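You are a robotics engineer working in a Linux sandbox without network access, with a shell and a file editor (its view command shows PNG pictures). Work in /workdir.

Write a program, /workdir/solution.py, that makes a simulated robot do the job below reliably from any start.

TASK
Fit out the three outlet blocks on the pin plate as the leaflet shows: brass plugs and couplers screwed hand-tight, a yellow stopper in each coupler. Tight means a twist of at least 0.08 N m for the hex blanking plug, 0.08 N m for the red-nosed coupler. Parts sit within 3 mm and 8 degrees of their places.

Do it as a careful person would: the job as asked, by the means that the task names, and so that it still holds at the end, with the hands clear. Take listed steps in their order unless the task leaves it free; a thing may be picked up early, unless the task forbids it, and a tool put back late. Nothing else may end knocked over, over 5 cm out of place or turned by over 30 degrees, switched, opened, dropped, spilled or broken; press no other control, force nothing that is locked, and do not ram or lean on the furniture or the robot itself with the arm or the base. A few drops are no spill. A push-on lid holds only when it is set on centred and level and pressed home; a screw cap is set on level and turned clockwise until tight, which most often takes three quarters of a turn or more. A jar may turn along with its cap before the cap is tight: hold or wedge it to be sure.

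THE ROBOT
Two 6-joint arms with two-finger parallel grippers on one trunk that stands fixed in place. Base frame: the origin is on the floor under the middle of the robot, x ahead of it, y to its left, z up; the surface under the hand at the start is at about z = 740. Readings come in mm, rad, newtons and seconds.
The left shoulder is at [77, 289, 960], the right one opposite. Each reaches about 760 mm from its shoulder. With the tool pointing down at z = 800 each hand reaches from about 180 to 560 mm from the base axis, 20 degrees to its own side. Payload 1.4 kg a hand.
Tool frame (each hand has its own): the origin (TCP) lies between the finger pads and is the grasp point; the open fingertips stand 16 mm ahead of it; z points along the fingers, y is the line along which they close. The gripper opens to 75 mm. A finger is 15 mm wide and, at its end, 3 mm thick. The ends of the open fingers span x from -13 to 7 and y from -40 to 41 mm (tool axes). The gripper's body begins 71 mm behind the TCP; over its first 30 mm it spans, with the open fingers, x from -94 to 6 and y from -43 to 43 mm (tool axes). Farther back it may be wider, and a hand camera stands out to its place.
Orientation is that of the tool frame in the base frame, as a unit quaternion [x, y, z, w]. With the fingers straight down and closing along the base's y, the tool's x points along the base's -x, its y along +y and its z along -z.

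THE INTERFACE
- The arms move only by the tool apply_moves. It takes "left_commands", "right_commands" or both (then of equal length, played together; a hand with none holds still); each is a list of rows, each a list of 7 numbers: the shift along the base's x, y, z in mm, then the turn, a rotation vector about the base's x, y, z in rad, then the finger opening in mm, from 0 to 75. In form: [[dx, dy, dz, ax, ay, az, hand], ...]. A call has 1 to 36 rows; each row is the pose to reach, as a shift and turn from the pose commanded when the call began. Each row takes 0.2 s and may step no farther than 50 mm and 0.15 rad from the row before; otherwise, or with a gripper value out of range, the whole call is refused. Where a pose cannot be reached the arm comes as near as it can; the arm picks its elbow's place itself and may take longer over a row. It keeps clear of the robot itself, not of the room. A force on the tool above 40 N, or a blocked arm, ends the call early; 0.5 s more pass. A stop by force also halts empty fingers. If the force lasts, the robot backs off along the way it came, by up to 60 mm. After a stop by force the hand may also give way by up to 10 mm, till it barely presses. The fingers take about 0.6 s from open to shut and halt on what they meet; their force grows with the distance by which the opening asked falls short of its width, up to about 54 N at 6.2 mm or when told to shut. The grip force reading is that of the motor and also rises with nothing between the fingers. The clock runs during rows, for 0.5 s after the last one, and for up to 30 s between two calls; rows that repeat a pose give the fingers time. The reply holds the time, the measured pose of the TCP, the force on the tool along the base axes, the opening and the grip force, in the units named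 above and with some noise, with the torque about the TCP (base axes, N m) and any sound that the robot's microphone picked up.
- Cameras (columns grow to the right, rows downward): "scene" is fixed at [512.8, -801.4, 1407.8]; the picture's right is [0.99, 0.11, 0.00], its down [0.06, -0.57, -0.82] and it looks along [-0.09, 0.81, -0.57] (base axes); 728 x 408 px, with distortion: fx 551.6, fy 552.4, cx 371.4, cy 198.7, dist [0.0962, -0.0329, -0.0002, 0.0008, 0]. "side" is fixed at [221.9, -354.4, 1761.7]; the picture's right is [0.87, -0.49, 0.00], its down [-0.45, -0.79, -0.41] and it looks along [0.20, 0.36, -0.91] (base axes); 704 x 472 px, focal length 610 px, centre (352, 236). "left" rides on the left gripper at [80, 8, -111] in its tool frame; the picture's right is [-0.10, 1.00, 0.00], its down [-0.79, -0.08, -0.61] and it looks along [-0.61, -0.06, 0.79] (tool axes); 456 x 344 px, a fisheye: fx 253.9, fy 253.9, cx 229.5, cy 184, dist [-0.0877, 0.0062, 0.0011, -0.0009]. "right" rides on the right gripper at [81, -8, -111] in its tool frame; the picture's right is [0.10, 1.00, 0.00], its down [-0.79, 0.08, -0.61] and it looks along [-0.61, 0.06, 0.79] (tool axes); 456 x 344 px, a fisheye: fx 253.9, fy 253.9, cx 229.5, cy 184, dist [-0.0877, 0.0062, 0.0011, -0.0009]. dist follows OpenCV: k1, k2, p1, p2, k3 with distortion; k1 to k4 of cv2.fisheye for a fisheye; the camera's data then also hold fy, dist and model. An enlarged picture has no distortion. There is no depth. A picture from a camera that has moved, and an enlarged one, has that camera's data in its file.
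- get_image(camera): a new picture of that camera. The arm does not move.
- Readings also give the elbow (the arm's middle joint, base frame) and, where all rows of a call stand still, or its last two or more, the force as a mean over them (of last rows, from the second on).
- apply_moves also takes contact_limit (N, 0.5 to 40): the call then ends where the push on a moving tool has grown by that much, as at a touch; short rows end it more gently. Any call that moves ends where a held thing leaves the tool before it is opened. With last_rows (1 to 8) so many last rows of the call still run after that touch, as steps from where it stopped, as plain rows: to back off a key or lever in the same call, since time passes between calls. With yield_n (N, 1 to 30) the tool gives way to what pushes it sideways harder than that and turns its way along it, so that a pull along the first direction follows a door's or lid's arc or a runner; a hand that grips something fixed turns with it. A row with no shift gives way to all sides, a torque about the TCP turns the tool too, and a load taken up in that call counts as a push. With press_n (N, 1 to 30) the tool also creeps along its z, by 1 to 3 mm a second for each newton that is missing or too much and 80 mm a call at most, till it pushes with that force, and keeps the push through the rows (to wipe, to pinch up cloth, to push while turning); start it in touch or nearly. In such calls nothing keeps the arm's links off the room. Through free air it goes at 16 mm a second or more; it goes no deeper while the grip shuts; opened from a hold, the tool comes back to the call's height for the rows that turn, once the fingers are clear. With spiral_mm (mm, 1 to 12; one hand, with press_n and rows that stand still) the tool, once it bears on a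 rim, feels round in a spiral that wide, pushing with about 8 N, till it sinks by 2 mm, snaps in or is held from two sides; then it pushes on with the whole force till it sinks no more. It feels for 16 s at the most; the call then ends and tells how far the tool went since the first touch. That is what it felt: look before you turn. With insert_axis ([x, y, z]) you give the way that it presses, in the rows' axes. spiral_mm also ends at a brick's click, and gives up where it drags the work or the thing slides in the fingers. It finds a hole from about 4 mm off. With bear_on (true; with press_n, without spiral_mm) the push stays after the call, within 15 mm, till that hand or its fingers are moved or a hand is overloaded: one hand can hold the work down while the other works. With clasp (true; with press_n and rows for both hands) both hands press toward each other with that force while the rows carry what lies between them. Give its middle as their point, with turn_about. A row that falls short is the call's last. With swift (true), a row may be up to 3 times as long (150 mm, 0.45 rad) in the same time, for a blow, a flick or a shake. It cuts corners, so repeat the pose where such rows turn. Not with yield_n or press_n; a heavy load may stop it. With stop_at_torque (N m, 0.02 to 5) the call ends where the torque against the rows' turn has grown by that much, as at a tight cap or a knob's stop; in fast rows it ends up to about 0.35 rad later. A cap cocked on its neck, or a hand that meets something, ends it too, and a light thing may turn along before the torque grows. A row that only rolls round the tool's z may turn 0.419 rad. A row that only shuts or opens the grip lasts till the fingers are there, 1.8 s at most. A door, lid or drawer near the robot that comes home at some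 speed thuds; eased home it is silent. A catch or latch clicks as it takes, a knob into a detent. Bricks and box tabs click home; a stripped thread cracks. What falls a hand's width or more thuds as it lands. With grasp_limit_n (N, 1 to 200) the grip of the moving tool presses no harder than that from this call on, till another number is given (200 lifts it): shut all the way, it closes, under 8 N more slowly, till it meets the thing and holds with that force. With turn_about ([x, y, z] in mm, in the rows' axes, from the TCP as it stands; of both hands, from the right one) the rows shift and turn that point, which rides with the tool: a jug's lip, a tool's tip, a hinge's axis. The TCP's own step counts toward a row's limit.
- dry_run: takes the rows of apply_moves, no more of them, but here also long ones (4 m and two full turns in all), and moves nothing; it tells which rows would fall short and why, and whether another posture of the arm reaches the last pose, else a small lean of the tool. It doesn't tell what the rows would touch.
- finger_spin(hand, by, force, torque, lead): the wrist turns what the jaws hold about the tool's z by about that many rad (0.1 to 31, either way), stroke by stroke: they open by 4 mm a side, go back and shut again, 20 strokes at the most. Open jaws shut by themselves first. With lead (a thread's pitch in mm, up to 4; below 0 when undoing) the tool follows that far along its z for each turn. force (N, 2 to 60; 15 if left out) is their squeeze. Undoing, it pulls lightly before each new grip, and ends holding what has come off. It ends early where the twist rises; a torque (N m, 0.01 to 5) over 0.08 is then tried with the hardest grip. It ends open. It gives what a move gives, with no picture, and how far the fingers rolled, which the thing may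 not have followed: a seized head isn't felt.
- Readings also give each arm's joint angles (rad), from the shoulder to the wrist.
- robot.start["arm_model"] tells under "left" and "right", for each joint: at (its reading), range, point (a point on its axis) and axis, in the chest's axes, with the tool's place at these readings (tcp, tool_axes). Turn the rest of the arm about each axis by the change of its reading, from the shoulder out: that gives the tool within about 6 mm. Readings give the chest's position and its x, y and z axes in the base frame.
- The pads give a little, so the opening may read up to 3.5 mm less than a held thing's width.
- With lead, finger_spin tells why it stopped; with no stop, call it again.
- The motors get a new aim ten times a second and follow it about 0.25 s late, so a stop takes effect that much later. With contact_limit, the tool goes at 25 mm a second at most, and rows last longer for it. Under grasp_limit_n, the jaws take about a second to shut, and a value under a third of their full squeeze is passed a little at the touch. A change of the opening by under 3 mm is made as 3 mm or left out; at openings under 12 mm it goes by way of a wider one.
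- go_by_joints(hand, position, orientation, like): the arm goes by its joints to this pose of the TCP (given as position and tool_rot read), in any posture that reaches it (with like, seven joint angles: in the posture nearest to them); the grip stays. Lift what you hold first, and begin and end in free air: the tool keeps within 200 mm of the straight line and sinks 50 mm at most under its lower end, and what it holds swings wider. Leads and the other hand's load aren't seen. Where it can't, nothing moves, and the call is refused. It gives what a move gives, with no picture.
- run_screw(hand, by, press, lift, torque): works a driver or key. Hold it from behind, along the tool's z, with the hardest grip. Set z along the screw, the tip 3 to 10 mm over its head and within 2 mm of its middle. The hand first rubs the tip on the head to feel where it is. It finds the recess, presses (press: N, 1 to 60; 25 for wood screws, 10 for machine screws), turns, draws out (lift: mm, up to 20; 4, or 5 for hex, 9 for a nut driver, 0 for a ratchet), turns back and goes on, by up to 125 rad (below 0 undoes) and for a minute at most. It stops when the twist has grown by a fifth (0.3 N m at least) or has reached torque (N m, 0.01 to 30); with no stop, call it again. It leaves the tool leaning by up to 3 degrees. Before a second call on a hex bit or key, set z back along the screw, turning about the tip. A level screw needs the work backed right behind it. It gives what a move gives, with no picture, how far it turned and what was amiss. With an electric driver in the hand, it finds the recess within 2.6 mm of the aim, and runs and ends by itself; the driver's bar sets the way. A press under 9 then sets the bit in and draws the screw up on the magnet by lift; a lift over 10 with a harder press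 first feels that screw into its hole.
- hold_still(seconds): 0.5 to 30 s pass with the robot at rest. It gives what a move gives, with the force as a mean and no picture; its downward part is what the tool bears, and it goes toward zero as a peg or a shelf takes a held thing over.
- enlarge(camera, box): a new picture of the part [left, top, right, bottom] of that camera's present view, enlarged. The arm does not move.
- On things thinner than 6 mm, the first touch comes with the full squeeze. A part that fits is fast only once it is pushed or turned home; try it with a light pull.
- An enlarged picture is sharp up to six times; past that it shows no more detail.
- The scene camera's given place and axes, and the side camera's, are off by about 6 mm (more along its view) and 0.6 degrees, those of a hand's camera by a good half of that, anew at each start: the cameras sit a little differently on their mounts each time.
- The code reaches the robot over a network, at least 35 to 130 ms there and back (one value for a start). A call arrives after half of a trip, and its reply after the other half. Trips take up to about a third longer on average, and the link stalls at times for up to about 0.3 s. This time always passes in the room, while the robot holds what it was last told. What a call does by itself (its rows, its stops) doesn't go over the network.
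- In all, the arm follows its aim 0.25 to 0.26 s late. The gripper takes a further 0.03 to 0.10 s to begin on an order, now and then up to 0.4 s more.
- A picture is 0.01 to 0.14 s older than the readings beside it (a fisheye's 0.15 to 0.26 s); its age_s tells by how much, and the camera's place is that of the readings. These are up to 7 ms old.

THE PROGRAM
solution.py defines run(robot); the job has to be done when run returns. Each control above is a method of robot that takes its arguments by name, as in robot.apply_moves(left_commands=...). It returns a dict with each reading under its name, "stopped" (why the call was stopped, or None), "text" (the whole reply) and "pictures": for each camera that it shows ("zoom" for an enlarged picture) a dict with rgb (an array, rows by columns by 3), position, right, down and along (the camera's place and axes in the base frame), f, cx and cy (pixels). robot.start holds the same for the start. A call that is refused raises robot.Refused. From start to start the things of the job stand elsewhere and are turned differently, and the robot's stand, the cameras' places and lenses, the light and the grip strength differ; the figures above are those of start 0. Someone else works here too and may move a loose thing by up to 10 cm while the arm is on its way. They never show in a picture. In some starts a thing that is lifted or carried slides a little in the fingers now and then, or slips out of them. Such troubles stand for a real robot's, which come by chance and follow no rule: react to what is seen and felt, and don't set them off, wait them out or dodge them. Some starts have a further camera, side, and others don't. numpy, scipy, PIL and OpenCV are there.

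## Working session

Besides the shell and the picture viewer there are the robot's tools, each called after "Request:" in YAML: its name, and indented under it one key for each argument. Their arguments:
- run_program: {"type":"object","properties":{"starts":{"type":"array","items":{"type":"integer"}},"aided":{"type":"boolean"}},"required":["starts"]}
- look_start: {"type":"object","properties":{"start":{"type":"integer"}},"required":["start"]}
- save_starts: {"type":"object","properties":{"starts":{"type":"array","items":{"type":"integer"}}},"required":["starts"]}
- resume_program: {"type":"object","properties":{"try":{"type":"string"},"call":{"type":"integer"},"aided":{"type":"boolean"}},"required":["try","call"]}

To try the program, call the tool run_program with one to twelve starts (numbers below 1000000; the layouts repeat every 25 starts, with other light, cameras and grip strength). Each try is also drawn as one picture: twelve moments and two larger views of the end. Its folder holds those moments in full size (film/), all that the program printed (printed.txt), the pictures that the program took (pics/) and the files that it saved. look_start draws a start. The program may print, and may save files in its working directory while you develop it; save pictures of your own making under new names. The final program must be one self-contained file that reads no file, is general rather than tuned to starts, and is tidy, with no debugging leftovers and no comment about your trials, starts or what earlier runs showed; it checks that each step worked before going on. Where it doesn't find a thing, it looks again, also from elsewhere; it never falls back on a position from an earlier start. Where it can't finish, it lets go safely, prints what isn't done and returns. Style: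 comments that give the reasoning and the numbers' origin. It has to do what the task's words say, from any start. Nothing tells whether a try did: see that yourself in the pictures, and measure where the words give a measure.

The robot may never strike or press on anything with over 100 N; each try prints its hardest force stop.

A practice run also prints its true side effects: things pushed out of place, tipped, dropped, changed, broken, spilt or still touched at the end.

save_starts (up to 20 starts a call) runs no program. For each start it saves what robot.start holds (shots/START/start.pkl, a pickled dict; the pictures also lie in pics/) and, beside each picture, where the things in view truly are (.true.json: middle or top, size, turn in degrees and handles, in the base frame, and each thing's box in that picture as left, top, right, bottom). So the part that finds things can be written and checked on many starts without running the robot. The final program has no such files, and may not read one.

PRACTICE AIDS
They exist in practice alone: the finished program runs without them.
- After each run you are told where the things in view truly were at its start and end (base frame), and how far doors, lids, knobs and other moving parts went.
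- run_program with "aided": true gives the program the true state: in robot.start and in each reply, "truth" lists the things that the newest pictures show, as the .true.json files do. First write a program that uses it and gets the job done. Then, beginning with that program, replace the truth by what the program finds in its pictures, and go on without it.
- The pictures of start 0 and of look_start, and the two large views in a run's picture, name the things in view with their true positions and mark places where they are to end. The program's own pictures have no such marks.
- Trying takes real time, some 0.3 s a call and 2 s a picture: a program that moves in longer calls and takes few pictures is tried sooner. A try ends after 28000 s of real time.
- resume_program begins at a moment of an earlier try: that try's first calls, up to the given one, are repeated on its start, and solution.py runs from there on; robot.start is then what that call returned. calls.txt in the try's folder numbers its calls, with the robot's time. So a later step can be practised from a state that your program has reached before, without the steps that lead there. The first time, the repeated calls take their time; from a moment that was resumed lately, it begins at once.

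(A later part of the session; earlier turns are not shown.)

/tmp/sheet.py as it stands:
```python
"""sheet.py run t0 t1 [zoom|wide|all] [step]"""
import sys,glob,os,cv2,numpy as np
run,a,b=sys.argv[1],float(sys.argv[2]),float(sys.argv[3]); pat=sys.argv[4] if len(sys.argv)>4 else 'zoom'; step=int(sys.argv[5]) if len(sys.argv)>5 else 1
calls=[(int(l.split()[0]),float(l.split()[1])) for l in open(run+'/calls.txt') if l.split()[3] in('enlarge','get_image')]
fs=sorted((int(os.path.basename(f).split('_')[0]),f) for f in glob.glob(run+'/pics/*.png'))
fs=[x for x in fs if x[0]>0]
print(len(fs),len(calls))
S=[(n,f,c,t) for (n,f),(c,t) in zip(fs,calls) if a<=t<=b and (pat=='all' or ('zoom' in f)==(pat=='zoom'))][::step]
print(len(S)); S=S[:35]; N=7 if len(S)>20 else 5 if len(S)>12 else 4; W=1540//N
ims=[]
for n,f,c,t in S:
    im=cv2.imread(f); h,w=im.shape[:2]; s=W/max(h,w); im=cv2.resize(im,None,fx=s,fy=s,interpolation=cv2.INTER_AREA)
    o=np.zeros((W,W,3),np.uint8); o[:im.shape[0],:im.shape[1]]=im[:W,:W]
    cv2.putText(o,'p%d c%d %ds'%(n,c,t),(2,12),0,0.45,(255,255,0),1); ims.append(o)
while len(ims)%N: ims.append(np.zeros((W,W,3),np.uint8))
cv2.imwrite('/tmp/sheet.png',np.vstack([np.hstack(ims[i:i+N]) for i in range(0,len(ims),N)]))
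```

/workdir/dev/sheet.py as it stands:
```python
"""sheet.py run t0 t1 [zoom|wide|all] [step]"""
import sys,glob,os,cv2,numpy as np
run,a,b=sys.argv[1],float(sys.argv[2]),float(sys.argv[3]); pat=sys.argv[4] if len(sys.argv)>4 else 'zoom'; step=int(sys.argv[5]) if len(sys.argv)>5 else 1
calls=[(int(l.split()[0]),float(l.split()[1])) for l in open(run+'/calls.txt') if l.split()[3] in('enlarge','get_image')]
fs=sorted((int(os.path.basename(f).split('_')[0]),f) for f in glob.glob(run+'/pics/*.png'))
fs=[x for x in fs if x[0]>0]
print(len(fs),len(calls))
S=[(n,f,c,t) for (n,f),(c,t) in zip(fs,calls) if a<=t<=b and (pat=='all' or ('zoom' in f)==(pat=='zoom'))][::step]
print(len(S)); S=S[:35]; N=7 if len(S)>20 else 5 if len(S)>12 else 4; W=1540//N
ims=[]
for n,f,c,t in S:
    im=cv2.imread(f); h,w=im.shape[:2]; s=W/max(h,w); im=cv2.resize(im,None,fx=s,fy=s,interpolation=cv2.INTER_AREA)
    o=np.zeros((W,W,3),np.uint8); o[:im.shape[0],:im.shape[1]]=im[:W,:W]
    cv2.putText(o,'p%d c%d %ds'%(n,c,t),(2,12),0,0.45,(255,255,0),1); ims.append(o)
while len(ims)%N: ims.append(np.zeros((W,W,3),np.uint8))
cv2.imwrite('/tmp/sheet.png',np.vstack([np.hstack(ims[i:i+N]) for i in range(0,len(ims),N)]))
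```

Request:
run_program:
  starts: [1033,1034,1035,1036,1037,1039,1040,1041,1042,1043,1045,1049]

```text
start 1033: the program ran to its end; ended at 1780 s after 904 calls; force stops 0; side effects: none; picture: runs/056_start1033/film.png
truly, at the start (base frame, mm): twin-port outlet block middle [418.0, 285.0, 765.0], turned 0.0 degrees; yellow dust stopper middle [215.0, 9.0, 761.0], turned 163.0 degrees; twin-port outlet block middle [418.0, 372.0, 765.0], turned 0.0 degrees; yellow dust stopper middle [216.0, -40.0, 761.0], turned -75.0 degrees; twin-port outlet block middle [206.0, 289.0, 765.0], turned 171.0 degrees; yellow dust stopper middle [260.0, -200.0, 761.0], turned -90.0 degrees; hex blanking plug middle [345.0, -90.0, 763.0], turned -90.0 degrees; red-nosed coupler middle [482.0, 73.0, 762.0], turned -167.0 degrees; hex blanking plug middle [489.0, -121.0, 763.0], turned 37.0 degrees; red-nosed coupler middle [523.0, 91.0, 750.0], turned 31.0 degrees; hex blanking plug middle [345.0, -200.0, 763.0], turned -90.0 degrees; red-nosed coupler middle [446.0, -282.0, 749.0], turned 94.0 degrees; pin plate middle [387.0, 85.0, 762.0], turned -90.0 degrees; outlet parts board middle [345.0, 85.0, 749.0], turned -90.0 degrees; outlet block leaflet middle [682.0, 49.0, 873.0], turned -96.0 degrees
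truly, at the end (base frame, mm): twin-port outlet block middle [383.0, 171.0, 776.0], turned 0.0 degrees; yellow dust stopper middle [415.0, 171.0, 833.0], turned -176.0 degrees; twin-port outlet block middle [383.0, 85.0, 776.0], turned -1.0 degrees; yellow dust stopper middle [414.0, 84.0, 833.0], turned 145.0 degrees; twin-port outlet block middle [383.0, 0.0, 776.0], turned -1.0 degrees; yellow dust stopper middle [414.0, -1.0, 833.0], turned -126.0 degrees; hex blanking plug middle [374.0, 171.0, 792.0], turned -15.0 degrees; red-nosed coupler middle [415.0, 85.0, 807.0], turned 117.0 degrees; hex blanking plug middle [375.0, 0.0, 792.0], turned 73.0 degrees; red-nosed coupler middle [415.0, 0.0, 807.0], turned -124.0 degrees; hex blanking plug middle [375.0, 85.0, 792.0], turned 29.0 degrees; red-nosed coupler middle [414.0, 171.0, 807.0], turned 133.0 degrees
With the block of the right outlet: the arm stopped: stopped in row 5 (left hand): the held thing left the tool; the commanded pose is now the measured one.

start 1034: the program ran to its end; ended at 1856 s after 959 calls; force stops 0; side effects: none; picture: runs/056_start1034/film.png
truly, at the start (base frame, mm): twin-port outlet block middle [518.0, 235.0, 765.0], turned 0.0 degrees; yellow dust stopper middle [314.0, -186.0, 761.0], turned -81.0 degrees; twin-port outlet block middle [518.0, 322.0, 765.0], turned 0.0 degrees; yellow dust stopper middle [307.0, -130.0, 761.0], turned 141.0 degrees; twin-port outlet block middle [336.0, 49.0, 765.0], turned 99.0 degrees; yellow dust stopper middle [360.0, -250.0, 761.0], turned -90.0 degrees; hex blanking plug middle [611.0, -146.0, 751.0], turned -174.0 degrees; red-nosed coupler middle [627.0, -35.0, 750.0], turned 38.0 degrees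; hex blanking plug middle [445.0, -195.0, 763.0], turned -90.0 degrees; red-nosed coupler middle [574.0, -201.0, 762.0], turned 179.0 degrees; hex blanking plug middle [529.0, -307.0, 751.0], turned -63.0 degrees; red-nosed coupler middle [609.0, -298.0, 756.0], turned -104.0 degrees; outlet parts board middle [445.0, 35.0, 749.0], turned -90.0 degrees; pin plate middle [487.0, 35.0, 762.0], turned -90.0 degrees
truly, at the end (base frame, mm): twin-port outlet block middle [483.0, 120.0, 776.0], turned -1.0 degrees; yellow dust stopper middle [515.0, 35.0, 833.0], turned -98.0 degrees; twin-port outlet block middle [484.0, 35.0, 776.0], turned 0.0 degrees; yellow dust stopper middle [514.0, 120.0, 833.0], turned -179.0 degrees; twin-port outlet block middle [484.0, -50.0, 776.0], turned -1.0 degrees; yellow dust stopper middle [515.0, -51.0, 833.0], turned -1.0 degrees; hex blanking plug middle [476.0, -50.0, 792.0], turned -43.0 degrees; red-nosed coupler middle [516.0, -50.0, 807.0], turned -72.0 degrees; hex blanking plug middle [475.0, 120.0, 792.0], turned -1.0 degrees; red-nosed coupler middle [516.0, 35.0, 807.0], turned 170.0 degrees; hex blanking plug middle [476.0, 35.0, 792.0], turned 135.0 degrees; red-nosed coupler middle [515.0, 120.0, 807.0], turned 117.0 degrees
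With the block of the left outlet: the arm stopped: stopped in row 7 (left hand): the held thing left the tool; the commanded pose is now the measured one.
With the plug of the right outlet: a plug is no longer where it was.
With the coupler of the left outlet: the arm stopped: stopped in row 10 (left hand): the held thing left the tool; the commanded pose is now the measured one.

start 1035: the program ran to its end; ended at 1827 s after 1017 calls; force stops 0; side effects: none; picture: runs/056_start1035/film.png
truly, at the start (base frame, mm): twin-port outlet block middle [518.0, 335.0, 765.0], turned 0.0 degrees; yellow dust stopper middle [334.0, 2.0, 761.0], turned -55.0 degrees; twin-port outlet block middle [518.0, 422.0, 765.0], turned 0.0 degrees; yellow dust stopper middle [364.0, 42.0, 761.0], turned -130.0 degrees; twin-port outlet block middle [318.0, 296.0, 765.0], turned 116.0 degrees; yellow dust stopper middle [360.0, -150.0, 761.0], turned -90.0 degrees; hex blanking plug middle [613.0, -56.0, 751.0], turned -127.0 degrees; red-nosed coupler middle [630.0, 37.0, 749.0], turned 170.0 degrees; hex blanking plug middle [568.0, -17.0, 763.0], turned 83.0 degrees; red-nosed coupler middle [630.0, 89.0, 749.0], turned -156.0 degrees; hex blanking plug middle [255.0, -142.0, 751.0], turned 167.0 degrees; red-nosed coupler middle [627.0, -140.0, 749.0], turned 46.0 degrees; outlet parts board middle [445.0, 135.0, 749.0], turned -90.0 degrees; pin plate middle [487.0, 135.0, 762.0], turned -90.0 degrees
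truly, at the end (base frame, mm): twin-port outlet block middle [483.0, 221.0, 776.0], turned -1.0 degrees; yellow dust stopper middle [514.0, 135.0, 833.0], turned -31.0 degrees; twin-port outlet block middle [483.0, 135.0, 776.0], turned -1.0 degrees; yellow dust stopper middle [514.0, 221.0, 833.0], turned -180.0 degrees; twin-port outlet block middle [483.0, 51.0, 776.0], turned 0.0 degrees; yellow dust stopper middle [514.0, 51.0, 833.0], turned -66.0 degrees; hex blanking plug middle [475.0, 136.0, 792.0], turned 43.0 degrees; red-nosed coupler middle [515.0, 135.0, 807.0], turned -13.0 degrees; hex blanking plug middle [475.0, 221.0, 792.0], turned 177.0 degrees; red-nosed coupler middle [515.0, 220.0, 807.0], turned 87.0 degrees; hex blanking plug middle [475.0, 51.0, 792.0], turned 59.0 degrees; red-nosed coupler middle [515.0, 50.0, 807.0], turned 100.0 degrees
With the coupler of the right outlet: the arm stopped: stopped in row 10 (left hand): the held thing left the tool; the commanded pose is now the measured one.
With the stopper of the left outlet: the arm stopped: stopped in row 12 (left hand): the held thing left the tool; the commanded pose is now the measured one.

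start 1036: the program ran to its end; ended at 1795 s after 887 calls; force stops 0; side effects: none; picture: runs/056_start1036/film.png
truly, at the start (base frame, mm): twin-port outlet block middle [518.0, 285.0, 765.0], turned 0.0 degrees; yellow dust stopper middle [276.0, -122.0, 749.0], turned -125.0 degrees; twin-port outlet block middle [518.0, 372.0, 765.0], turned 0.0 degrees; yellow dust stopper middle [354.0, -17.0, 761.0], turned 71.0 degrees; twin-port outlet block middle [324.0, 385.0, 765.0], turned 90.0 degrees; yellow dust stopper middle [360.0, -200.0, 761.0], turned -90.0 degrees; hex blanking plug middle [575.0, -22.0, 763.0], turned 166.0 degrees; red-nosed coupler middle [625.0, -75.0, 750.0], turned -66.0 degrees; hex blanking plug middle [445.0, -145.0, 763.0], turned -90.0 degrees; red-nosed coupler middle [579.0, -84.0, 762.0], turned -5.0 degrees; hex blanking plug middle [282.0, -168.0, 751.0], turned 90.0 degrees; red-nosed coupler middle [611.0, -214.0, 750.0], turned -8.0 degrees; outlet parts board middle [445.0, 85.0, 749.0], turned -90.0 degrees; pin plate middle [487.0, 85.0, 762.0], turned -90.0 degrees
truly, at the end (base frame, mm): twin-port outlet block middle [483.0, 170.0, 776.0], turned -1.0 degrees; yellow dust stopper middle [514.0, 169.0, 833.0], turned 18.0 degrees; twin-port outlet block middle [482.0, 85.0, 776.0], turned 0.0 degrees; yellow dust stopper middle [514.0, 86.0, 833.0], turned 18.0 degrees; twin-port outlet block middle [482.0, -1.0, 776.0], turned 0.0 degrees; yellow dust stopper middle [514.0, -1.0, 833.0], turned -12.0 degrees; hex blanking plug middle [474.0, -1.0, 792.0], turned -105.0 degrees; red-nosed coupler middle [514.0, 85.0, 807.0], turned -177.0 degrees; hex blanking plug middle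 [475.0, 170.0, 792.0], turned -1.0 degrees; red-nosed coupler middle [514.0, -1.0, 807.0], turned 157.0 degrees; hex blanking plug middle [474.0, 85.0, 792.0], turned -179.0 degrees; red-nosed coupler middle [515.0, 169.0, 807.0], turned -101.0 degrees

start 1037: the program ran to its end; ended at 1697 s after 916 calls; force stops 0; side effects: none; picture: runs/056_start1037/film.png
truly, at the start (base frame, mm): twin-port outlet block middle [468.0, 135.0, 765.0], turned 0.0 degrees; yellow dust stopper middle [277.0, -176.0, 761.0], turned 20.0 degrees; twin-port outlet block middle [468.0, 222.0, 765.0], turned 0.0 degrees; yellow dust stopper middle [250.0, -239.0, 761.0], turned 119.0 degrees; twin-port outlet block middle [345.0, 197.0, 765.0], turned 173.0 degrees; yellow dust stopper middle [310.0, -350.0, 761.0], turned -90.0 degrees; hex blanking plug middle [555.0, -260.0, 752.0], turned -106.0 degrees; red-nosed coupler middle [572.0, -210.0, 750.0], turned 148.0 degrees; hex blanking plug middle [523.0, -204.0, 763.0], turned 102.0 degrees; red-nosed coupler middle [557.0, -307.0, 757.0], turned 49.0 degrees; hex blanking plug middle [495.0, -410.0, 751.0], turned -33.0 degrees; red-nosed coupler middle [544.0, -409.0, 756.0], turned -176.0 degrees; outlet parts board middle [395.0, -65.0, 749.0], turned -90.0 degrees; pin plate middle [437.0, -65.0, 762.0], turned -90.0 degrees
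truly, at the end (base frame, mm): twin-port outlet block middle [432.0, 21.0, 776.0], turned 0.0 degrees; yellow dust stopper middle [464.0, 21.0, 833.0], turned 79.0 degrees; twin-port outlet block middle [433.0, -65.0, 776.0], turned -1.0 degrees; yellow dust stopper middle [464.0, -66.0, 833.0], turned 43.0 degrees; twin-port outlet block middle [433.0, -150.0, 776.0], turned -1.0 degrees; yellow dust stopper middle [464.0, -150.0, 833.0], turned -151.0 degrees; hex blanking plug middle [424.0, -150.0, 792.0], turned 31.0 degrees; red-nosed coupler middle [464.0, -150.0, 807.0], turned 116.0 degrees; hex blanking plug middle [425.0, -65.0, 792.0], turned -105.0 degrees; red-nosed coupler middle [464.0, -65.0, 807.0], turned -178.0 degrees; hex blanking plug middle [424.0, 21.0, 792.0], turned 135.0 degrees; red-nosed coupler middle [464.0, 21.0, 807.0], turned -129.0 degrees
With the block of the left outlet: the arm stopped: stopped in row 6 (left hand): the held thing left the tool; the commanded pose is now the measured one.

start 1039: the program ran to its end; ended at 1762 s after 943 calls; force stops 0; side effects: none; picture: runs/056_start1039/film.png
truly, at the start (base frame, mm): twin-port outlet block middle [518.0, 285.0, 765.0], turned 0.0 degrees; yellow dust stopper middle [401.0, 7.0, 761.0], turned 36.0 degrees; twin-port outlet block middle [518.0, 372.0, 765.0], turned 0.0 degrees; yellow dust stopper middle [297.0, -120.0, 761.0], turned -81.0 degrees; twin-port outlet block middle [327.0, 31.0, 765.0], turned 103.0 degrees; yellow dust stopper middle [360.0, -200.0, 761.0], turned -90.0 degrees; hex blanking plug middle [572.0, 31.0, 763.0], turned 30.0 degrees; red-nosed coupler middle [624.0, -154.0, 750.0], turned -144.0 degrees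; hex blanking plug middle [607.0, -64.0, 751.0], turned -112.0 degrees; red-nosed coupler middle [580.0, -127.0, 762.0], turned -19.0 degrees; hex blanking plug middle [283.0, -194.0, 751.0], turned -38.0 degrees; red-nosed coupler middle [444.0, -201.0, 777.0], turned -113.0 degrees; outlet parts board middle [445.0, 85.0, 749.0], turned -90.0 degrees; pin plate middle [487.0, 85.0, 762.0], turned -90.0 degrees
truly, at the end (base frame, mm): twin-port outlet block middle [483.0, 85.0, 776.0], turned 0.0 degrees; yellow dust stopper middle [514.0, 85.0, 833.0], turned 66.0 degrees; twin-port outlet block middle [483.0, 170.0, 776.0], turned -1.0 degrees; yellow dust stopper middle [515.0, 169.0, 833.0], turned -27.0 degrees; twin-port outlet block middle [483.0, -1.0, 776.0], turned 0.0 degrees; yellow dust stopper middle [514.0, -1.0, 833.0], turned -12.0 degrees; hex blanking plug middle [475.0, 170.0, 792.0], turned 59.0 degrees; red-nosed coupler middle [514.0, -1.0, 807.0], turned 99.0 degrees; hex blanking plug middle [474.0, -1.0, 792.0], turned -62.0 degrees; red-nosed coupler middle [515.0, 85.0, 807.0], turned -137.0 degrees; hex blanking plug middle [475.0, 85.0, 792.0], turned 60.0 degrees; red-nosed coupler middle [515.0, 169.0, 807.0], turned 14.0 degrees
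With the block of the middle outlet: the arm stopped: stopped in row 8 (left hand): the held thing left the tool; the commanded pose is now the measured one.
With the block of the middle outlet: the arm stopped: stopped in row 9 (left hand): the held thing left the tool; the commanded pose is now the measured one.

start 1040: the program ran to its end; ended at 1879 s after 921 calls; force stops 0; side effects: none; picture: runs/056_start1040/film.png
truly, at the start (base frame, mm): twin-port outlet block middle [468.0, 235.0, 765.0], turned 0.0 degrees; yellow dust stopper middle [271.0, -101.0, 761.0], turned 146.0 degrees; twin-port outlet block middle [468.0, 322.0, 765.0], turned 0.0 degrees; yellow dust stopper middle [310.0, -195.0, 761.0], turned -90.0 degrees; twin-port outlet block middle [306.0, 222.0, 765.0], turned 109.0 degrees; yellow dust stopper middle [310.0, -250.0, 761.0], turned -90.0 degrees; hex blanking plug middle [571.0, -77.0, 751.0], turned 176.0 degrees; red-nosed coupler middle [570.0, -4.0, 750.0], turned 140.0 degrees; hex blanking plug middle [395.0, -195.0, 763.0], turned -90.0 degrees; red-nosed coupler middle [576.0, -219.0, 750.0], turned -116.0 degrees; hex blanking plug middle [462.0, -288.0, 763.0], turned -87.0 degrees; red-nosed coupler middle [553.0, -312.0, 749.0], turned -67.0 degrees; outlet parts board middle [395.0, 35.0, 749.0], turned -90.0 degrees; pin plate middle [437.0, 35.0, 762.0], turned -90.0 degrees
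truly, at the end (base frame, mm): twin-port outlet block middle [433.0, 120.0, 776.0], turned -1.0 degrees; yellow dust stopper middle [464.0, 120.0, 833.0], turned -166.0 degrees; twin-port outlet block middle [433.0, 35.0, 776.0], turned -1.0 degrees; yellow dust stopper middle [465.0, -51.0, 833.0], turned -46.0 degrees; twin-port outlet block middle [433.0, -50.0, 776.0], turned -1.0 degrees; yellow dust stopper middle [464.0, 35.0, 833.0], turned -58.0 degrees; hex blanking plug middle [425.0, -50.0, 792.0], turned -91.0 degrees; red-nosed coupler middle [465.0, -51.0, 807.0], turned -114.0 degrees; hex blanking plug middle [424.0, 121.0, 792.0], turned -16.0 degrees; red-nosed coupler middle [464.0, 120.0, 807.0], turned -42.0 degrees; hex blanking plug middle [424.0, 35.0, 792.0], turned 15.0 degrees; red-nosed coupler middle [464.0, 35.0, 807.0], turned -128.0 degrees
With the coupler of the right outlet: the arm stopped: stopped in row 10 (right hand): the held thing left the tool; the commanded pose is now the measured one.

start 1041: the program ran to its end; ended at 1730 s after 910 calls; force stops 0; side effects: none; picture: runs/056_start1041/film.png
truly, at the start (base frame, mm): twin-port outlet block middle [418.0, 185.0, 765.0], turned 0.0 degrees; yellow dust stopper middle [175.0, -199.0, 749.0], turned 101.0 degrees; twin-port outlet block middle [418.0, 272.0, 765.0], turned 0.0 degrees; yellow dust stopper middle [266.0, -82.0, 761.0], turned 30.0 degrees; twin-port outlet block middle [190.0, 152.0, 764.0], turned 104.0 degrees; yellow dust stopper middle [260.0, -300.0, 761.0], turned -90.0 degrees; hex blanking plug middle [512.0, -144.0, 751.0], turned 123.0 degrees; red-nosed coupler middle [525.0, -62.0, 749.0], turned 16.0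 degrees; hex blanking plug middle [345.0, -245.0, 763.0], turned -90.0 degrees; red-nosed coupler middle [482.0, -274.0, 762.0], turned -19.0 degrees; hex blanking plug middle [181.0, -352.0, 749.0], turned 96.0 degrees; red-nosed coupler middle [430.0, -300.0, 777.0], turned -90.0 degrees; pin plate middle [387.0, -15.0, 762.0], turned -90.0 degrees; outlet parts board middle [345.0, -15.0, 749.0], turned -90.0 degrees; outlet block leaflet middle [672.0, -36.0, 873.0], turned -90.0 degrees
truly, at the end (base frame, mm): twin-port outlet block middle [383.0, 70.0, 776.0], turned -1.0 degrees; yellow dust stopper middle [414.0, -101.0, 833.0], turned 44.0 degrees; twin-port outlet block middle [382.0, -16.0, 776.0], turned 0.0 degrees; yellow dust stopper middle [414.0, 70.0, 833.0], turned 74.0 degrees; twin-port outlet block middle [383.0, -100.0, 776.0], turned -1.0 degrees; yellow dust stopper middle [414.0, -16.0, 833.0], turned 29.0 degrees; hex blanking plug middle [374.0, -16.0, 792.0], turned -166.0 degrees; red-nosed coupler middle [414.0, -16.0, 807.0], turned 102.0 degrees; hex blanking plug middle [375.0, 70.0, 792.0], turned -47.0 degrees; red-nosed coupler middle [415.0, -101.0, 807.0], turned -84.0 degrees; hex blanking plug middle [375.0, -100.0, 792.0], turned -30.0 degrees; red-nosed coupler middle [415.0, 70.0, 807.0], turned -10.0 degrees

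start 1042: the program ran to its end; ended at 1857 s after 985 calls; force stops 0; side effects: none; picture: runs/056_start1042/film.png
truly, at the start (base frame, mm): twin-port outlet block middle [468.0, 135.0, 765.0], turned 0.0 degrees; yellow dust stopper middle [212.0, -156.0, 749.0], turned 87.0 degrees; twin-port outlet block middle [468.0, 222.0, 765.0], turned 0.0 degrees; yellow dust stopper middle [317.0, -173.0, 761.0], turned -3.0 degrees; twin-port outlet block middle [254.0, 89.0, 765.0], turned 0.0 degrees; yellow dust stopper middle [310.0, -350.0, 761.0], turned -90.0 degrees; hex blanking plug middle [556.0, -126.0, 751.0], turned 4.0 degrees; red-nosed coupler middle [519.0, -176.0, 762.0], turned -126.0 degrees; hex blanking plug middle [580.0, -248.0, 751.0], turned 70.0 degrees; red-nosed coupler middle [534.0, -259.0, 761.0], turned 145.0 degrees; hex blanking plug middle [271.0, -82.0, 763.0], turned -118.0 degrees; red-nosed coupler middle [205.0, -296.0, 749.0], turned 154.0 degrees; outlet parts board middle [395.0, -65.0, 749.0], turned -90.0 degrees; pin plate middle [437.0, -65.0, 762.0], turned -90.0 degrees; outlet block leaflet middle [710.0, -119.0, 873.0], turned -91.0 degrees
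truly, at the end (base frame, mm): twin-port outlet block middle [433.0, -150.0, 776.0], turned -1.0 degrees; yellow dust stopper middle [465.0, -151.0, 833.0], turned -129.0 degrees; twin-port outlet block middle [433.0, 21.0, 776.0], turned 0.0 degrees; yellow dust stopper middle [464.0, -65.0, 833.0], turned -63.0 degrees; twin-port outlet block middle [433.0, -64.0, 776.0], turned -1.0 degrees; yellow dust stopper middle [464.0, 21.0, 833.0], turned -32.0 degrees; hex blanking plug middle [425.0, -149.0, 792.0], turned 75.0 degrees; red-nosed coupler middle [465.0, -65.0, 807.0], turned 167.0 degrees; hex blanking plug middle [425.0, -64.0, 792.0], turned -165.0 degrees; red-nosed coupler middle [464.0, 21.0, 807.0], turned 84.0 degrees; hex blanking plug middle [424.0, 21.0, 792.0], turned -15.0 degrees; red-nosed coupler middle [465.0, -150.0, 807.0], turned 1.0 degrees

start 1043: the program ran to its end; ended at 2034 s after 1062 calls; force stops 0; side effects: none; picture: runs/056_start1043/film.png
truly, at the start (base frame, mm): twin-port outlet block middle [518.0, 285.0, 765.0], turned 0.0 degrees; yellow dust stopper middle [338.0, -1.0, 761.0], turned -63.0 degrees; twin-port outlet block middle [518.0, 372.0, 765.0], turned 0.0 degrees; yellow dust stopper middle [257.0, -120.0, 749.0], turned -91.0 degrees; twin-port outlet block middle [302.0, 304.0, 765.0], turned -149.0 degrees; yellow dust stopper middle [360.0, -200.0, 761.0], turned -90.0 degrees; hex blanking plug middle [445.0, -90.0, 763.0], turned -90.0 degrees; red-nosed coupler middle [630.0, 16.0, 750.0], turned -56.0 degrees; hex blanking plug middle [570.0, -122.0, 763.0], turned -76.0 degrees; red-nosed coupler middle [573.0, 73.0, 762.0], turned -118.0 degrees; hex blanking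 plug middle [558.0, -266.0, 749.0], turned -3.0 degrees; red-nosed coupler middle [605.0, -201.0, 758.0], turned 79.0 degrees; outlet parts board middle [445.0, 85.0, 749.0], turned -90.0 degrees; pin plate middle [487.0, 85.0, 762.0], turned -90.0 degrees
truly, at the end (base frame, mm): twin-port outlet block middle [483.0, 85.0, 776.0], turned -1.0 degrees; yellow dust stopper middle [515.0, 170.0, 833.0], turned 49.0 degrees; twin-port outlet block middle [483.0, 170.0, 776.0], turned -1.0 degrees; yellow dust stopper middle [514.0, -1.0, 833.0], turned 16.0 degrees; twin-port outlet block middle [483.0, 0.0, 776.0], turned -1.0 degrees; yellow dust stopper middle [514.0, 85.0, 833.0], turned -107.0 degrees; hex blanking plug middle [475.0, 170.0, 792.0], turned 1.0 degrees; red-nosed coupler middle [515.0, 85.0, 807.0], turned -66.0 degrees; hex blanking plug middle [475.0, 86.0, 792.0], turned 60.0 degrees; red-nosed coupler middle [515.0, -1.0, 807.0], turned 87.0 degrees; hex blanking plug middle [475.0, 0.0, 792.0], turned 134.0 degrees; red-nosed coupler middle [515.0, 170.0, 807.0], turned 129.0 degrees

start 1045: the program ran to its end; ended at 2106 s after 1104 calls; force stops 0; side effects: none; picture: runs/056_start1045/film.png
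truly, at the start (base frame, mm): twin-port outlet block middle [418.0, 235.0, 765.0], turned 0.0 degrees; yellow dust stopper middle [215.0, -128.0, 761.0], turned 147.0 degrees; twin-port outlet block middle [418.0, 322.0, 765.0], turned 0.0 degrees; yellow dust stopper middle [252.0, -51.0, 761.0], turned -115.0 degrees; twin-port outlet block middle [221.0, 66.0, 765.0], turned -151.0 degrees; yellow dust stopper middle [260.0, -250.0, 761.0], turned -90.0 degrees; hex blanking plug middle [505.0, -133.0, 751.0], turned -116.0 degrees; red-nosed coupler middle [530.0, -222.0, 750.0], turned -161.0 degrees; hex blanking plug middle [529.0, -69.0, 751.0], turned 139.0 degrees; red-nosed coupler middle [521.0, 2.0, 750.0], turned 35.0 degrees; hex blanking plug middle [275.0, -284.0, 763.0], turned 9.0 degrees; red-nosed coupler middle [209.0, -233.0, 762.0], turned -11.0 degrees; pin plate middle [387.0, 35.0, 762.0], turned -90.0 degrees; outlet parts board middle [345.0, 35.0, 749.0], turned -90.0 degrees
truly, at the end (base frame, mm): twin-port outlet block middle [383.0, 35.0, 776.0], turned -1.0 degrees; yellow dust stopper middle [416.0, 120.0, 833.0], turned 173.0 degrees; twin-port outlet block middle [384.0, 120.0, 776.0], turned -1.0 degrees; yellow dust stopper middle [415.0, 35.0, 833.0], turned -73.0 degrees; twin-port outlet block middle [383.0, -50.0, 776.0], turned -1.0 degrees; yellow dust stopper middle [415.0, -50.0, 833.0], turned 171.0 degrees; hex blanking plug middle [375.0, -50.0, 792.0], turned 17.0 degrees; red-nosed coupler middle [415.0, -51.0, 807.0], turned 100.0 degrees; hex blanking plug middle [376.0, 120.0, 792.0], turned -151.0 degrees; red-nosed coupler middle [416.0, 120.0, 807.0], turned -24.0 degrees; hex blanking plug middle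 [375.0, 35.0, 792.0], turned -166.0 degrees; red-nosed coupler middle [415.0, 35.0, 807.0], turned 120.0 degrees
With the block of the right outlet: the arm stopped: stopped in row 3 (left hand): the held thing left the tool; the commanded pose is now the measured one.
With the coupler of the left outlet: the arm stopped: stopped in row 11 (right hand): the held thing left the tool; the commanded pose is now the measured one.
With the coupler of the middle outlet: the arm stopped: stopped in row 8 (left hand): the held thing left the tool; the commanded pose is now the measured one.
With the coupler of the right outlet: the arm stopped: stopped in row 11 (right hand): the held thing left the tool; the commanded pose is now the measured one.
With the coupler of the right outlet: the arm stopped: stopped in row 12 (right hand): the held thing left the tool; the commanded pose is now the measured one.
With the coupler of the right outlet: the arm stopped: stopped in row 8 (right hand): the held thing left the tool; the commanded pose is now the measured one.

start 1049: the program ran to its end; ended at 1638 s after 851 calls; force stops 0; side effects: none; picture: runs/056_start1049/film.png
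truly, at the start (base frame, mm): twin-port outlet block middle [418.0, 185.0, 765.0], turned 0.0 degrees; yellow dust stopper middle [284.0, -139.0, 761.0], turned 178.0 degrees; twin-port outlet block middle [418.0, 272.0, 765.0], turned 0.0 degrees; yellow dust stopper middle [288.0, -87.0, 761.0], turned -158.0 degrees; twin-port outlet block middle [218.0, 165.0, 765.0], turned 163.0 degrees; yellow dust stopper middle [260.0, -300.0, 761.0], turned -90.0 degrees; hex blanking plug middle [491.0, -137.0, 763.0], turned -13.0 degrees; red-nosed coupler middle [430.0, -190.0, 777.0], turned -90.0 degrees; hex blanking plug middle [492.0, -246.0, 763.0], turned -86.0 degrees; red-nosed coupler middle [534.0, -51.0, 749.0], turned 138.0 degrees; hex blanking plug middle [345.0, -300.0, 763.0], turned -90.0 degrees; red-nosed coupler middle [180.0, -253.0, 749.0], turned 1.0 degrees; outlet parts board middle [345.0, -15.0, 749.0], turned -90.0 degrees; pin plate middle [387.0, -15.0, 762.0], turned -90.0 degrees; outlet block leaflet middle [676.0, -18.0, 873.0], turned -94.0 degrees
truly, at the end (base frame, mm): twin-port outlet block middle [383.0, 70.0, 776.0], turned -1.0 degrees; yellow dust stopper middle [414.0, -15.0, 833.0], turned 119.0 degrees; twin-port outlet block middle [383.0, -15.0, 776.0], turned -1.0 degrees; yellow dust stopper middle [414.0, 70.0, 833.0], turned -94.0 degrees; twin-port outlet block middle [383.0, -100.0, 776.0], turned -1.0 degrees; yellow dust stopper middle [415.0, -100.0, 833.0], turned -152.0 degrees; hex blanking plug middle [375.0, -14.0, 792.0], turned 73.0 degrees; red-nosed coupler middle [415.0, 70.0, 807.0], turned -69.0 degrees; hex blanking plug middle [375.0, -99.0, 792.0], turned 14.0 degrees; red-nosed coupler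 middle [415.0, -15.0, 807.0], turned -3.0 degrees; hex blanking plug middle [375.0, 71.0, 792.0], turned 28.0 degrees; red-nosed coupler middle [415.0, -100.0, 807.0], turned -110.0 degrees
```

```bash
cd /workdir; cmp solution.py dev/final_056.py && cmp solution.py runs/056_start1045/solution.py && echo same; ls runs/056_start1045 | head; ls runs/056_start1045/pics | wc -l; grep -c "left the tool" runs/04[47]_*/printed.txt runs/05[26]_*/printed.txt | awk -F: '{print $2}' | sort | uniq -c; python3 dev/sheet.py runs/056_start1045 1500 1800 zoom 2
```

```text
same
calls.txt
film
film.png
pics
printed.txt
solution.py
822
     30 0
      8 1
      9 2
      1 6
407 407
33
```

View /workdir/runs/056_start1045/film.png

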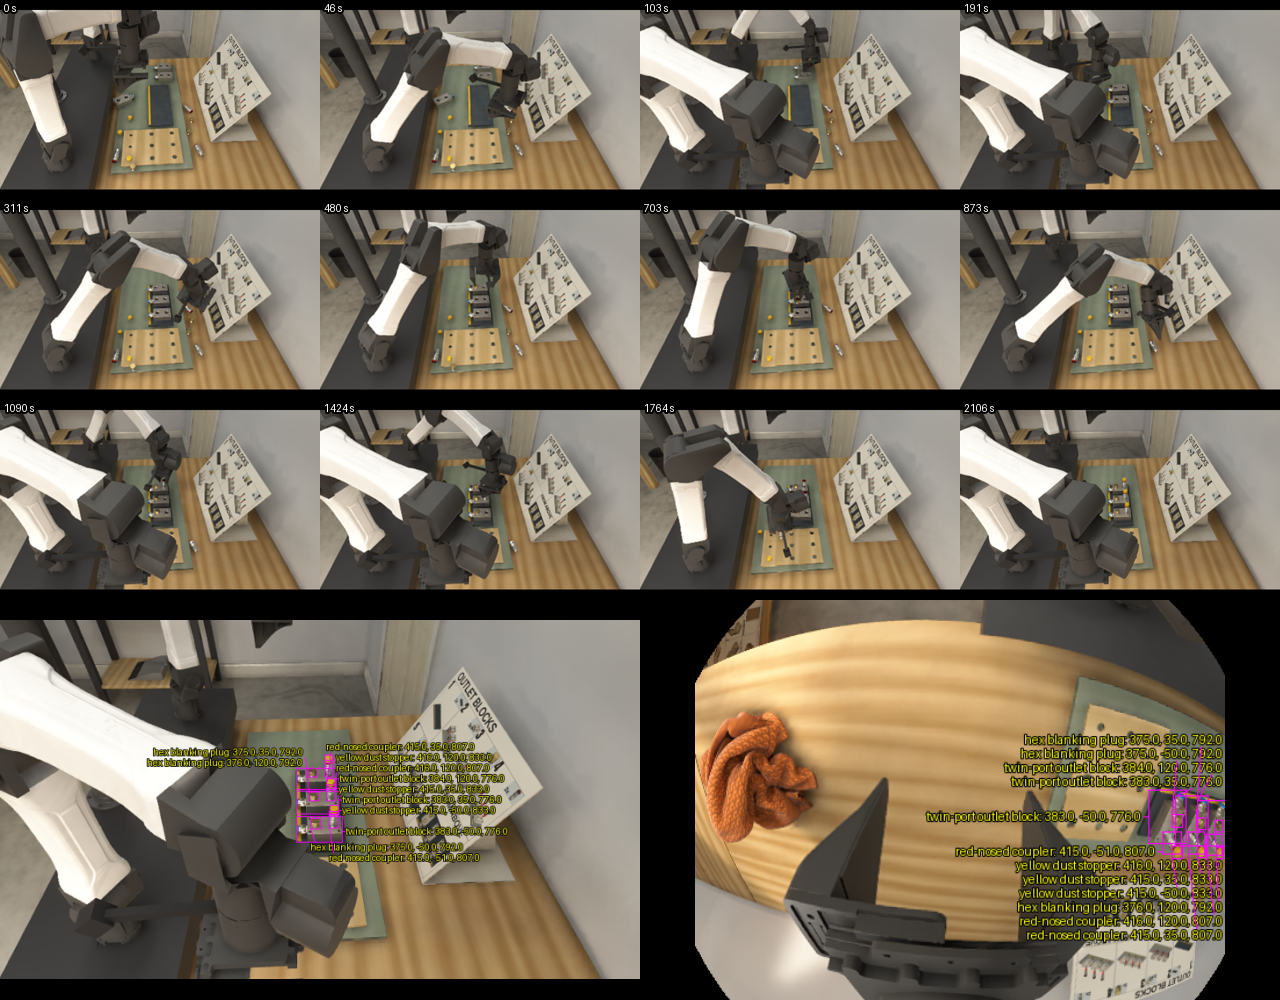

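```bash
cd /workdir; python3 dev/sheet.py runs/056_start1045 1530 1760 zoom 2; awk '$2>1530 && $2<1760 {printf "%s %s %s;", $1,$2,substr($4,1,1)}' runs/056_start1045/calls.txt
```

```text
407 407
24
789 1533.0 a;790 1533.1 g;791 1533.3 e;792 1546.8 a;793 1547.6 a;794 1547.7 g;795 1547.9 e;796 1551.5 a;797 1551.6 g;798 1551.8 e;799 1554.4 a;800 1555.6 a;801 1558.9 a;802 1559.0 e;803 1566.8 a;804 1566.9 g;805 1567.1 e;806 1569.5 a;807 1569.6 g;808 1572.0 a;809 1573.5 a;810 1574.9 a;811 1576.2 a;812 1579.4 a;813 1580.7 a;814 1580.8 g;815 1581.0 e;816 1590.3 a;817 1590.5 g;818 1590.7 e;819 1593.4 a;820 1593.5 g;821 1593.7 e;822 1596.3 a;823 1597.5 a;824 1600.3 a;825 1601.3 a;826 1602.5 a;827 1603.8 a;828 1606.3 a;829 1606.4 g;830 1606.6 e;831 1607.6 e;832 1608.2 e;833 1608.8 e;834 1609.3 e;835 1609.8 e;836 1610.4 e;837 1611.0 e;838 1611.5 e;839 1612.1 e;840 1612.8 e;841 1616.5 a;842 1616.7 g;843 1616.9 e;844 1617.4 e;845 1618.1 e;846 1618.8 e;847 1619.5 e;848 1627.8 a;849 1628.0 g;850 1628.2 e;851 1631.0 a;852 1631.2 g;853 1631.4 e;854 1634.0 a;855 1635.2 a;856 1638.5 a;857 1638.6 e;858 1641.4 a;859 1642.4 a;860 1643.7 a;861 1644.9 a;862 1646.6 a;863 1646.7 g;864 1647.0 e;865 1647.8 e;866 1648.4 e;867 1651.9 a;868 1652.0 g;869 1652.2 e;870 1652.8 e;871 1653.4 e;872 1654.0 e;873 1654.7 e;874 1655.2 e;875 1655.6 e;876 1665.2 a;877 1665.3 g;878 1665.5 e;879 1668.0 a;880 1668.1 g;881 1668.3 e;882 1670.8 a;883 1672.0 a;884 1675.1 a;885 1675.2 e;886 1680.1 a;887 1680.3 g;888 1680.5 e;889 1682.8 a;890 1683.0 g;891 1685.3 a;892 1686.8 a;893 1688.2 a;894 1689.4 a;895 1692.7 a;896 1693.9 a;897 1694.0 g;898 1694.3 e;899 1708.3 a;900 1710.3 a;901 1710.4 g;902 1710.6 e;903 1713.3 a;904 1713.4 g;905 1713.6 e;906 1716.2 a;907 1717.4 a;908 1720.7 a;909 1720.8 e;910 1729.1 a;911 1734.3 a;912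 1734.5 g;913 1734.8 e;914 1737.2 a;915 1737.4 g;916 1739.8 a;917 1741.2 a;918 1742.7 a;919 1743.9 a;920 1747.1 a;921 1748.4 a;922 1748.5 g;923 1748.8 e;924 1757.6 a;925 1757.8 g;926 1758.0 e;
```

View /tmp/sheet.png

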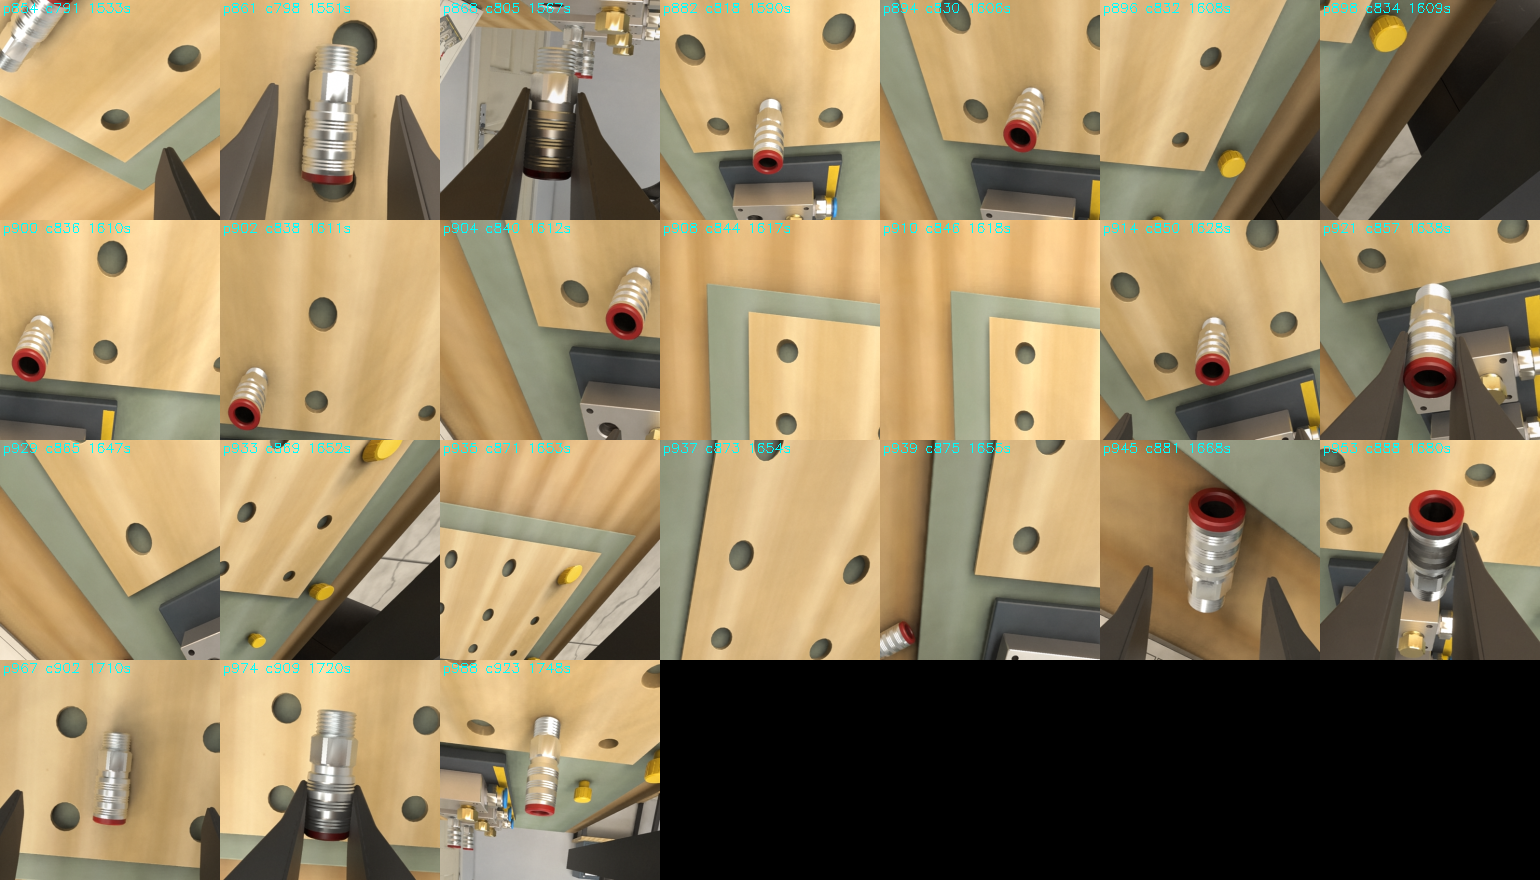

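```bash
cd /workdir && cmp solution.py dev/final_056.py && echo same && wc solution.py && python3 -m py_compile solution.py && echo compiles; grep -nE "open\(|imwrite|\.save\(|pickle|truth|np\.load|DEBUG|TODO" solution.py | head -20; ls | head -80
```

```text
same
  2123  14549 113490 solution.py
compiles
__pycache__
dev
pics
runs
shots
solution.py
start0
```

```bash
cd /workdir && sed -n 1,80p solution.py; grep -niE "\b(trial|start [0-9]+|earlier run|run [0-9]+|try [0-9]+|practice)\b" solution.py | head
```

```text
"""Fits out three outlet blocks in the leaflet's order: blocks between the pins, plugs, couplers, stoppers.

The arms' readings are centimetres off and the parts fit only within a millimetre or two, so all is done by the hand
cameras. Each arm locates itself by the board. The things are found by their shapes, measured again in the fingers,
felt into their holes, and at last looked at from the side. After a step that fails, the hand is got clear and the
work goes on from what is then seen.
"""

import copy
import functools

import cv2
import numpy as np
from scipy.spatial.transform import Rotation

# ---------------------------------------------------------------- geometry
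# Lengths are in mm and angles in rad. Poses are 4x4 matrices; functions that take them also take stacks of them.

DEG = np.pi / 180
X, Y, Z = np.eye(3)


def unit(v):
    return v / (np.linalg.norm(v, axis=-1, keepdims=True) + 1e-12)


def rot(vector):
    vector = np.asarray(vector, float)
    if vector.ndim == 1:
        return cv2.Rodrigues(vector)[0]
    return Rotation.from_rotvec(vector.reshape(-1, 3)).as_matrix().reshape(vector.shape + (3,))


def rotvec(R):
    return Rotation.from_matrix(R).as_rotvec()


def pose(R=np.eye(3), p=(0, 0, 0)):
    R, p = np.asarray(R, float), np.asarray(p, float)
    T = np.zeros(np.broadcast_shapes(R.shape[:-2], p.shape[:-1]) + (4, 4))
    T[..., :3, :3], T[..., :3, 3], T[..., 3, 3] = R, p, 1
    return T


def inv(T):
    R = np.swapaxes(T[..., :3, :3], -1, -2)
    return pose(R, -(R @ T[..., :3, 3:])[..., 0])


def apply(T, points):
    return np.asarray(points, float) @ np.swapaxes(T[..., :3, :3], -1, -2) + (T[..., None, :3, 3] if T.ndim > 2 else T[:3, 3])


def shifted(T, by):
    return pose(p=by) @ T


def turned(T, vector, about):
    """T turned by a rotation vector about a point."""
    R = rot(vector)
    return pose(R, about - R @ about) @ T


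def placed(R, own, point):
    """The pose with the turn R that puts the body's point `own` on `point`."""
    return pose(R, point - R @ own)


def distance(a, b=0.0):
    return np.linalg.norm(a - b, axis=-1)


def ramp(value, low, high):
    return np.clip((value - low) / (high - low), 0, 1)


def lattice(*axes):
    return np.stack(np.meshgrid(*axes, indexing="ij"), -1).reshape(-1, len(axes)).astype(float)
```

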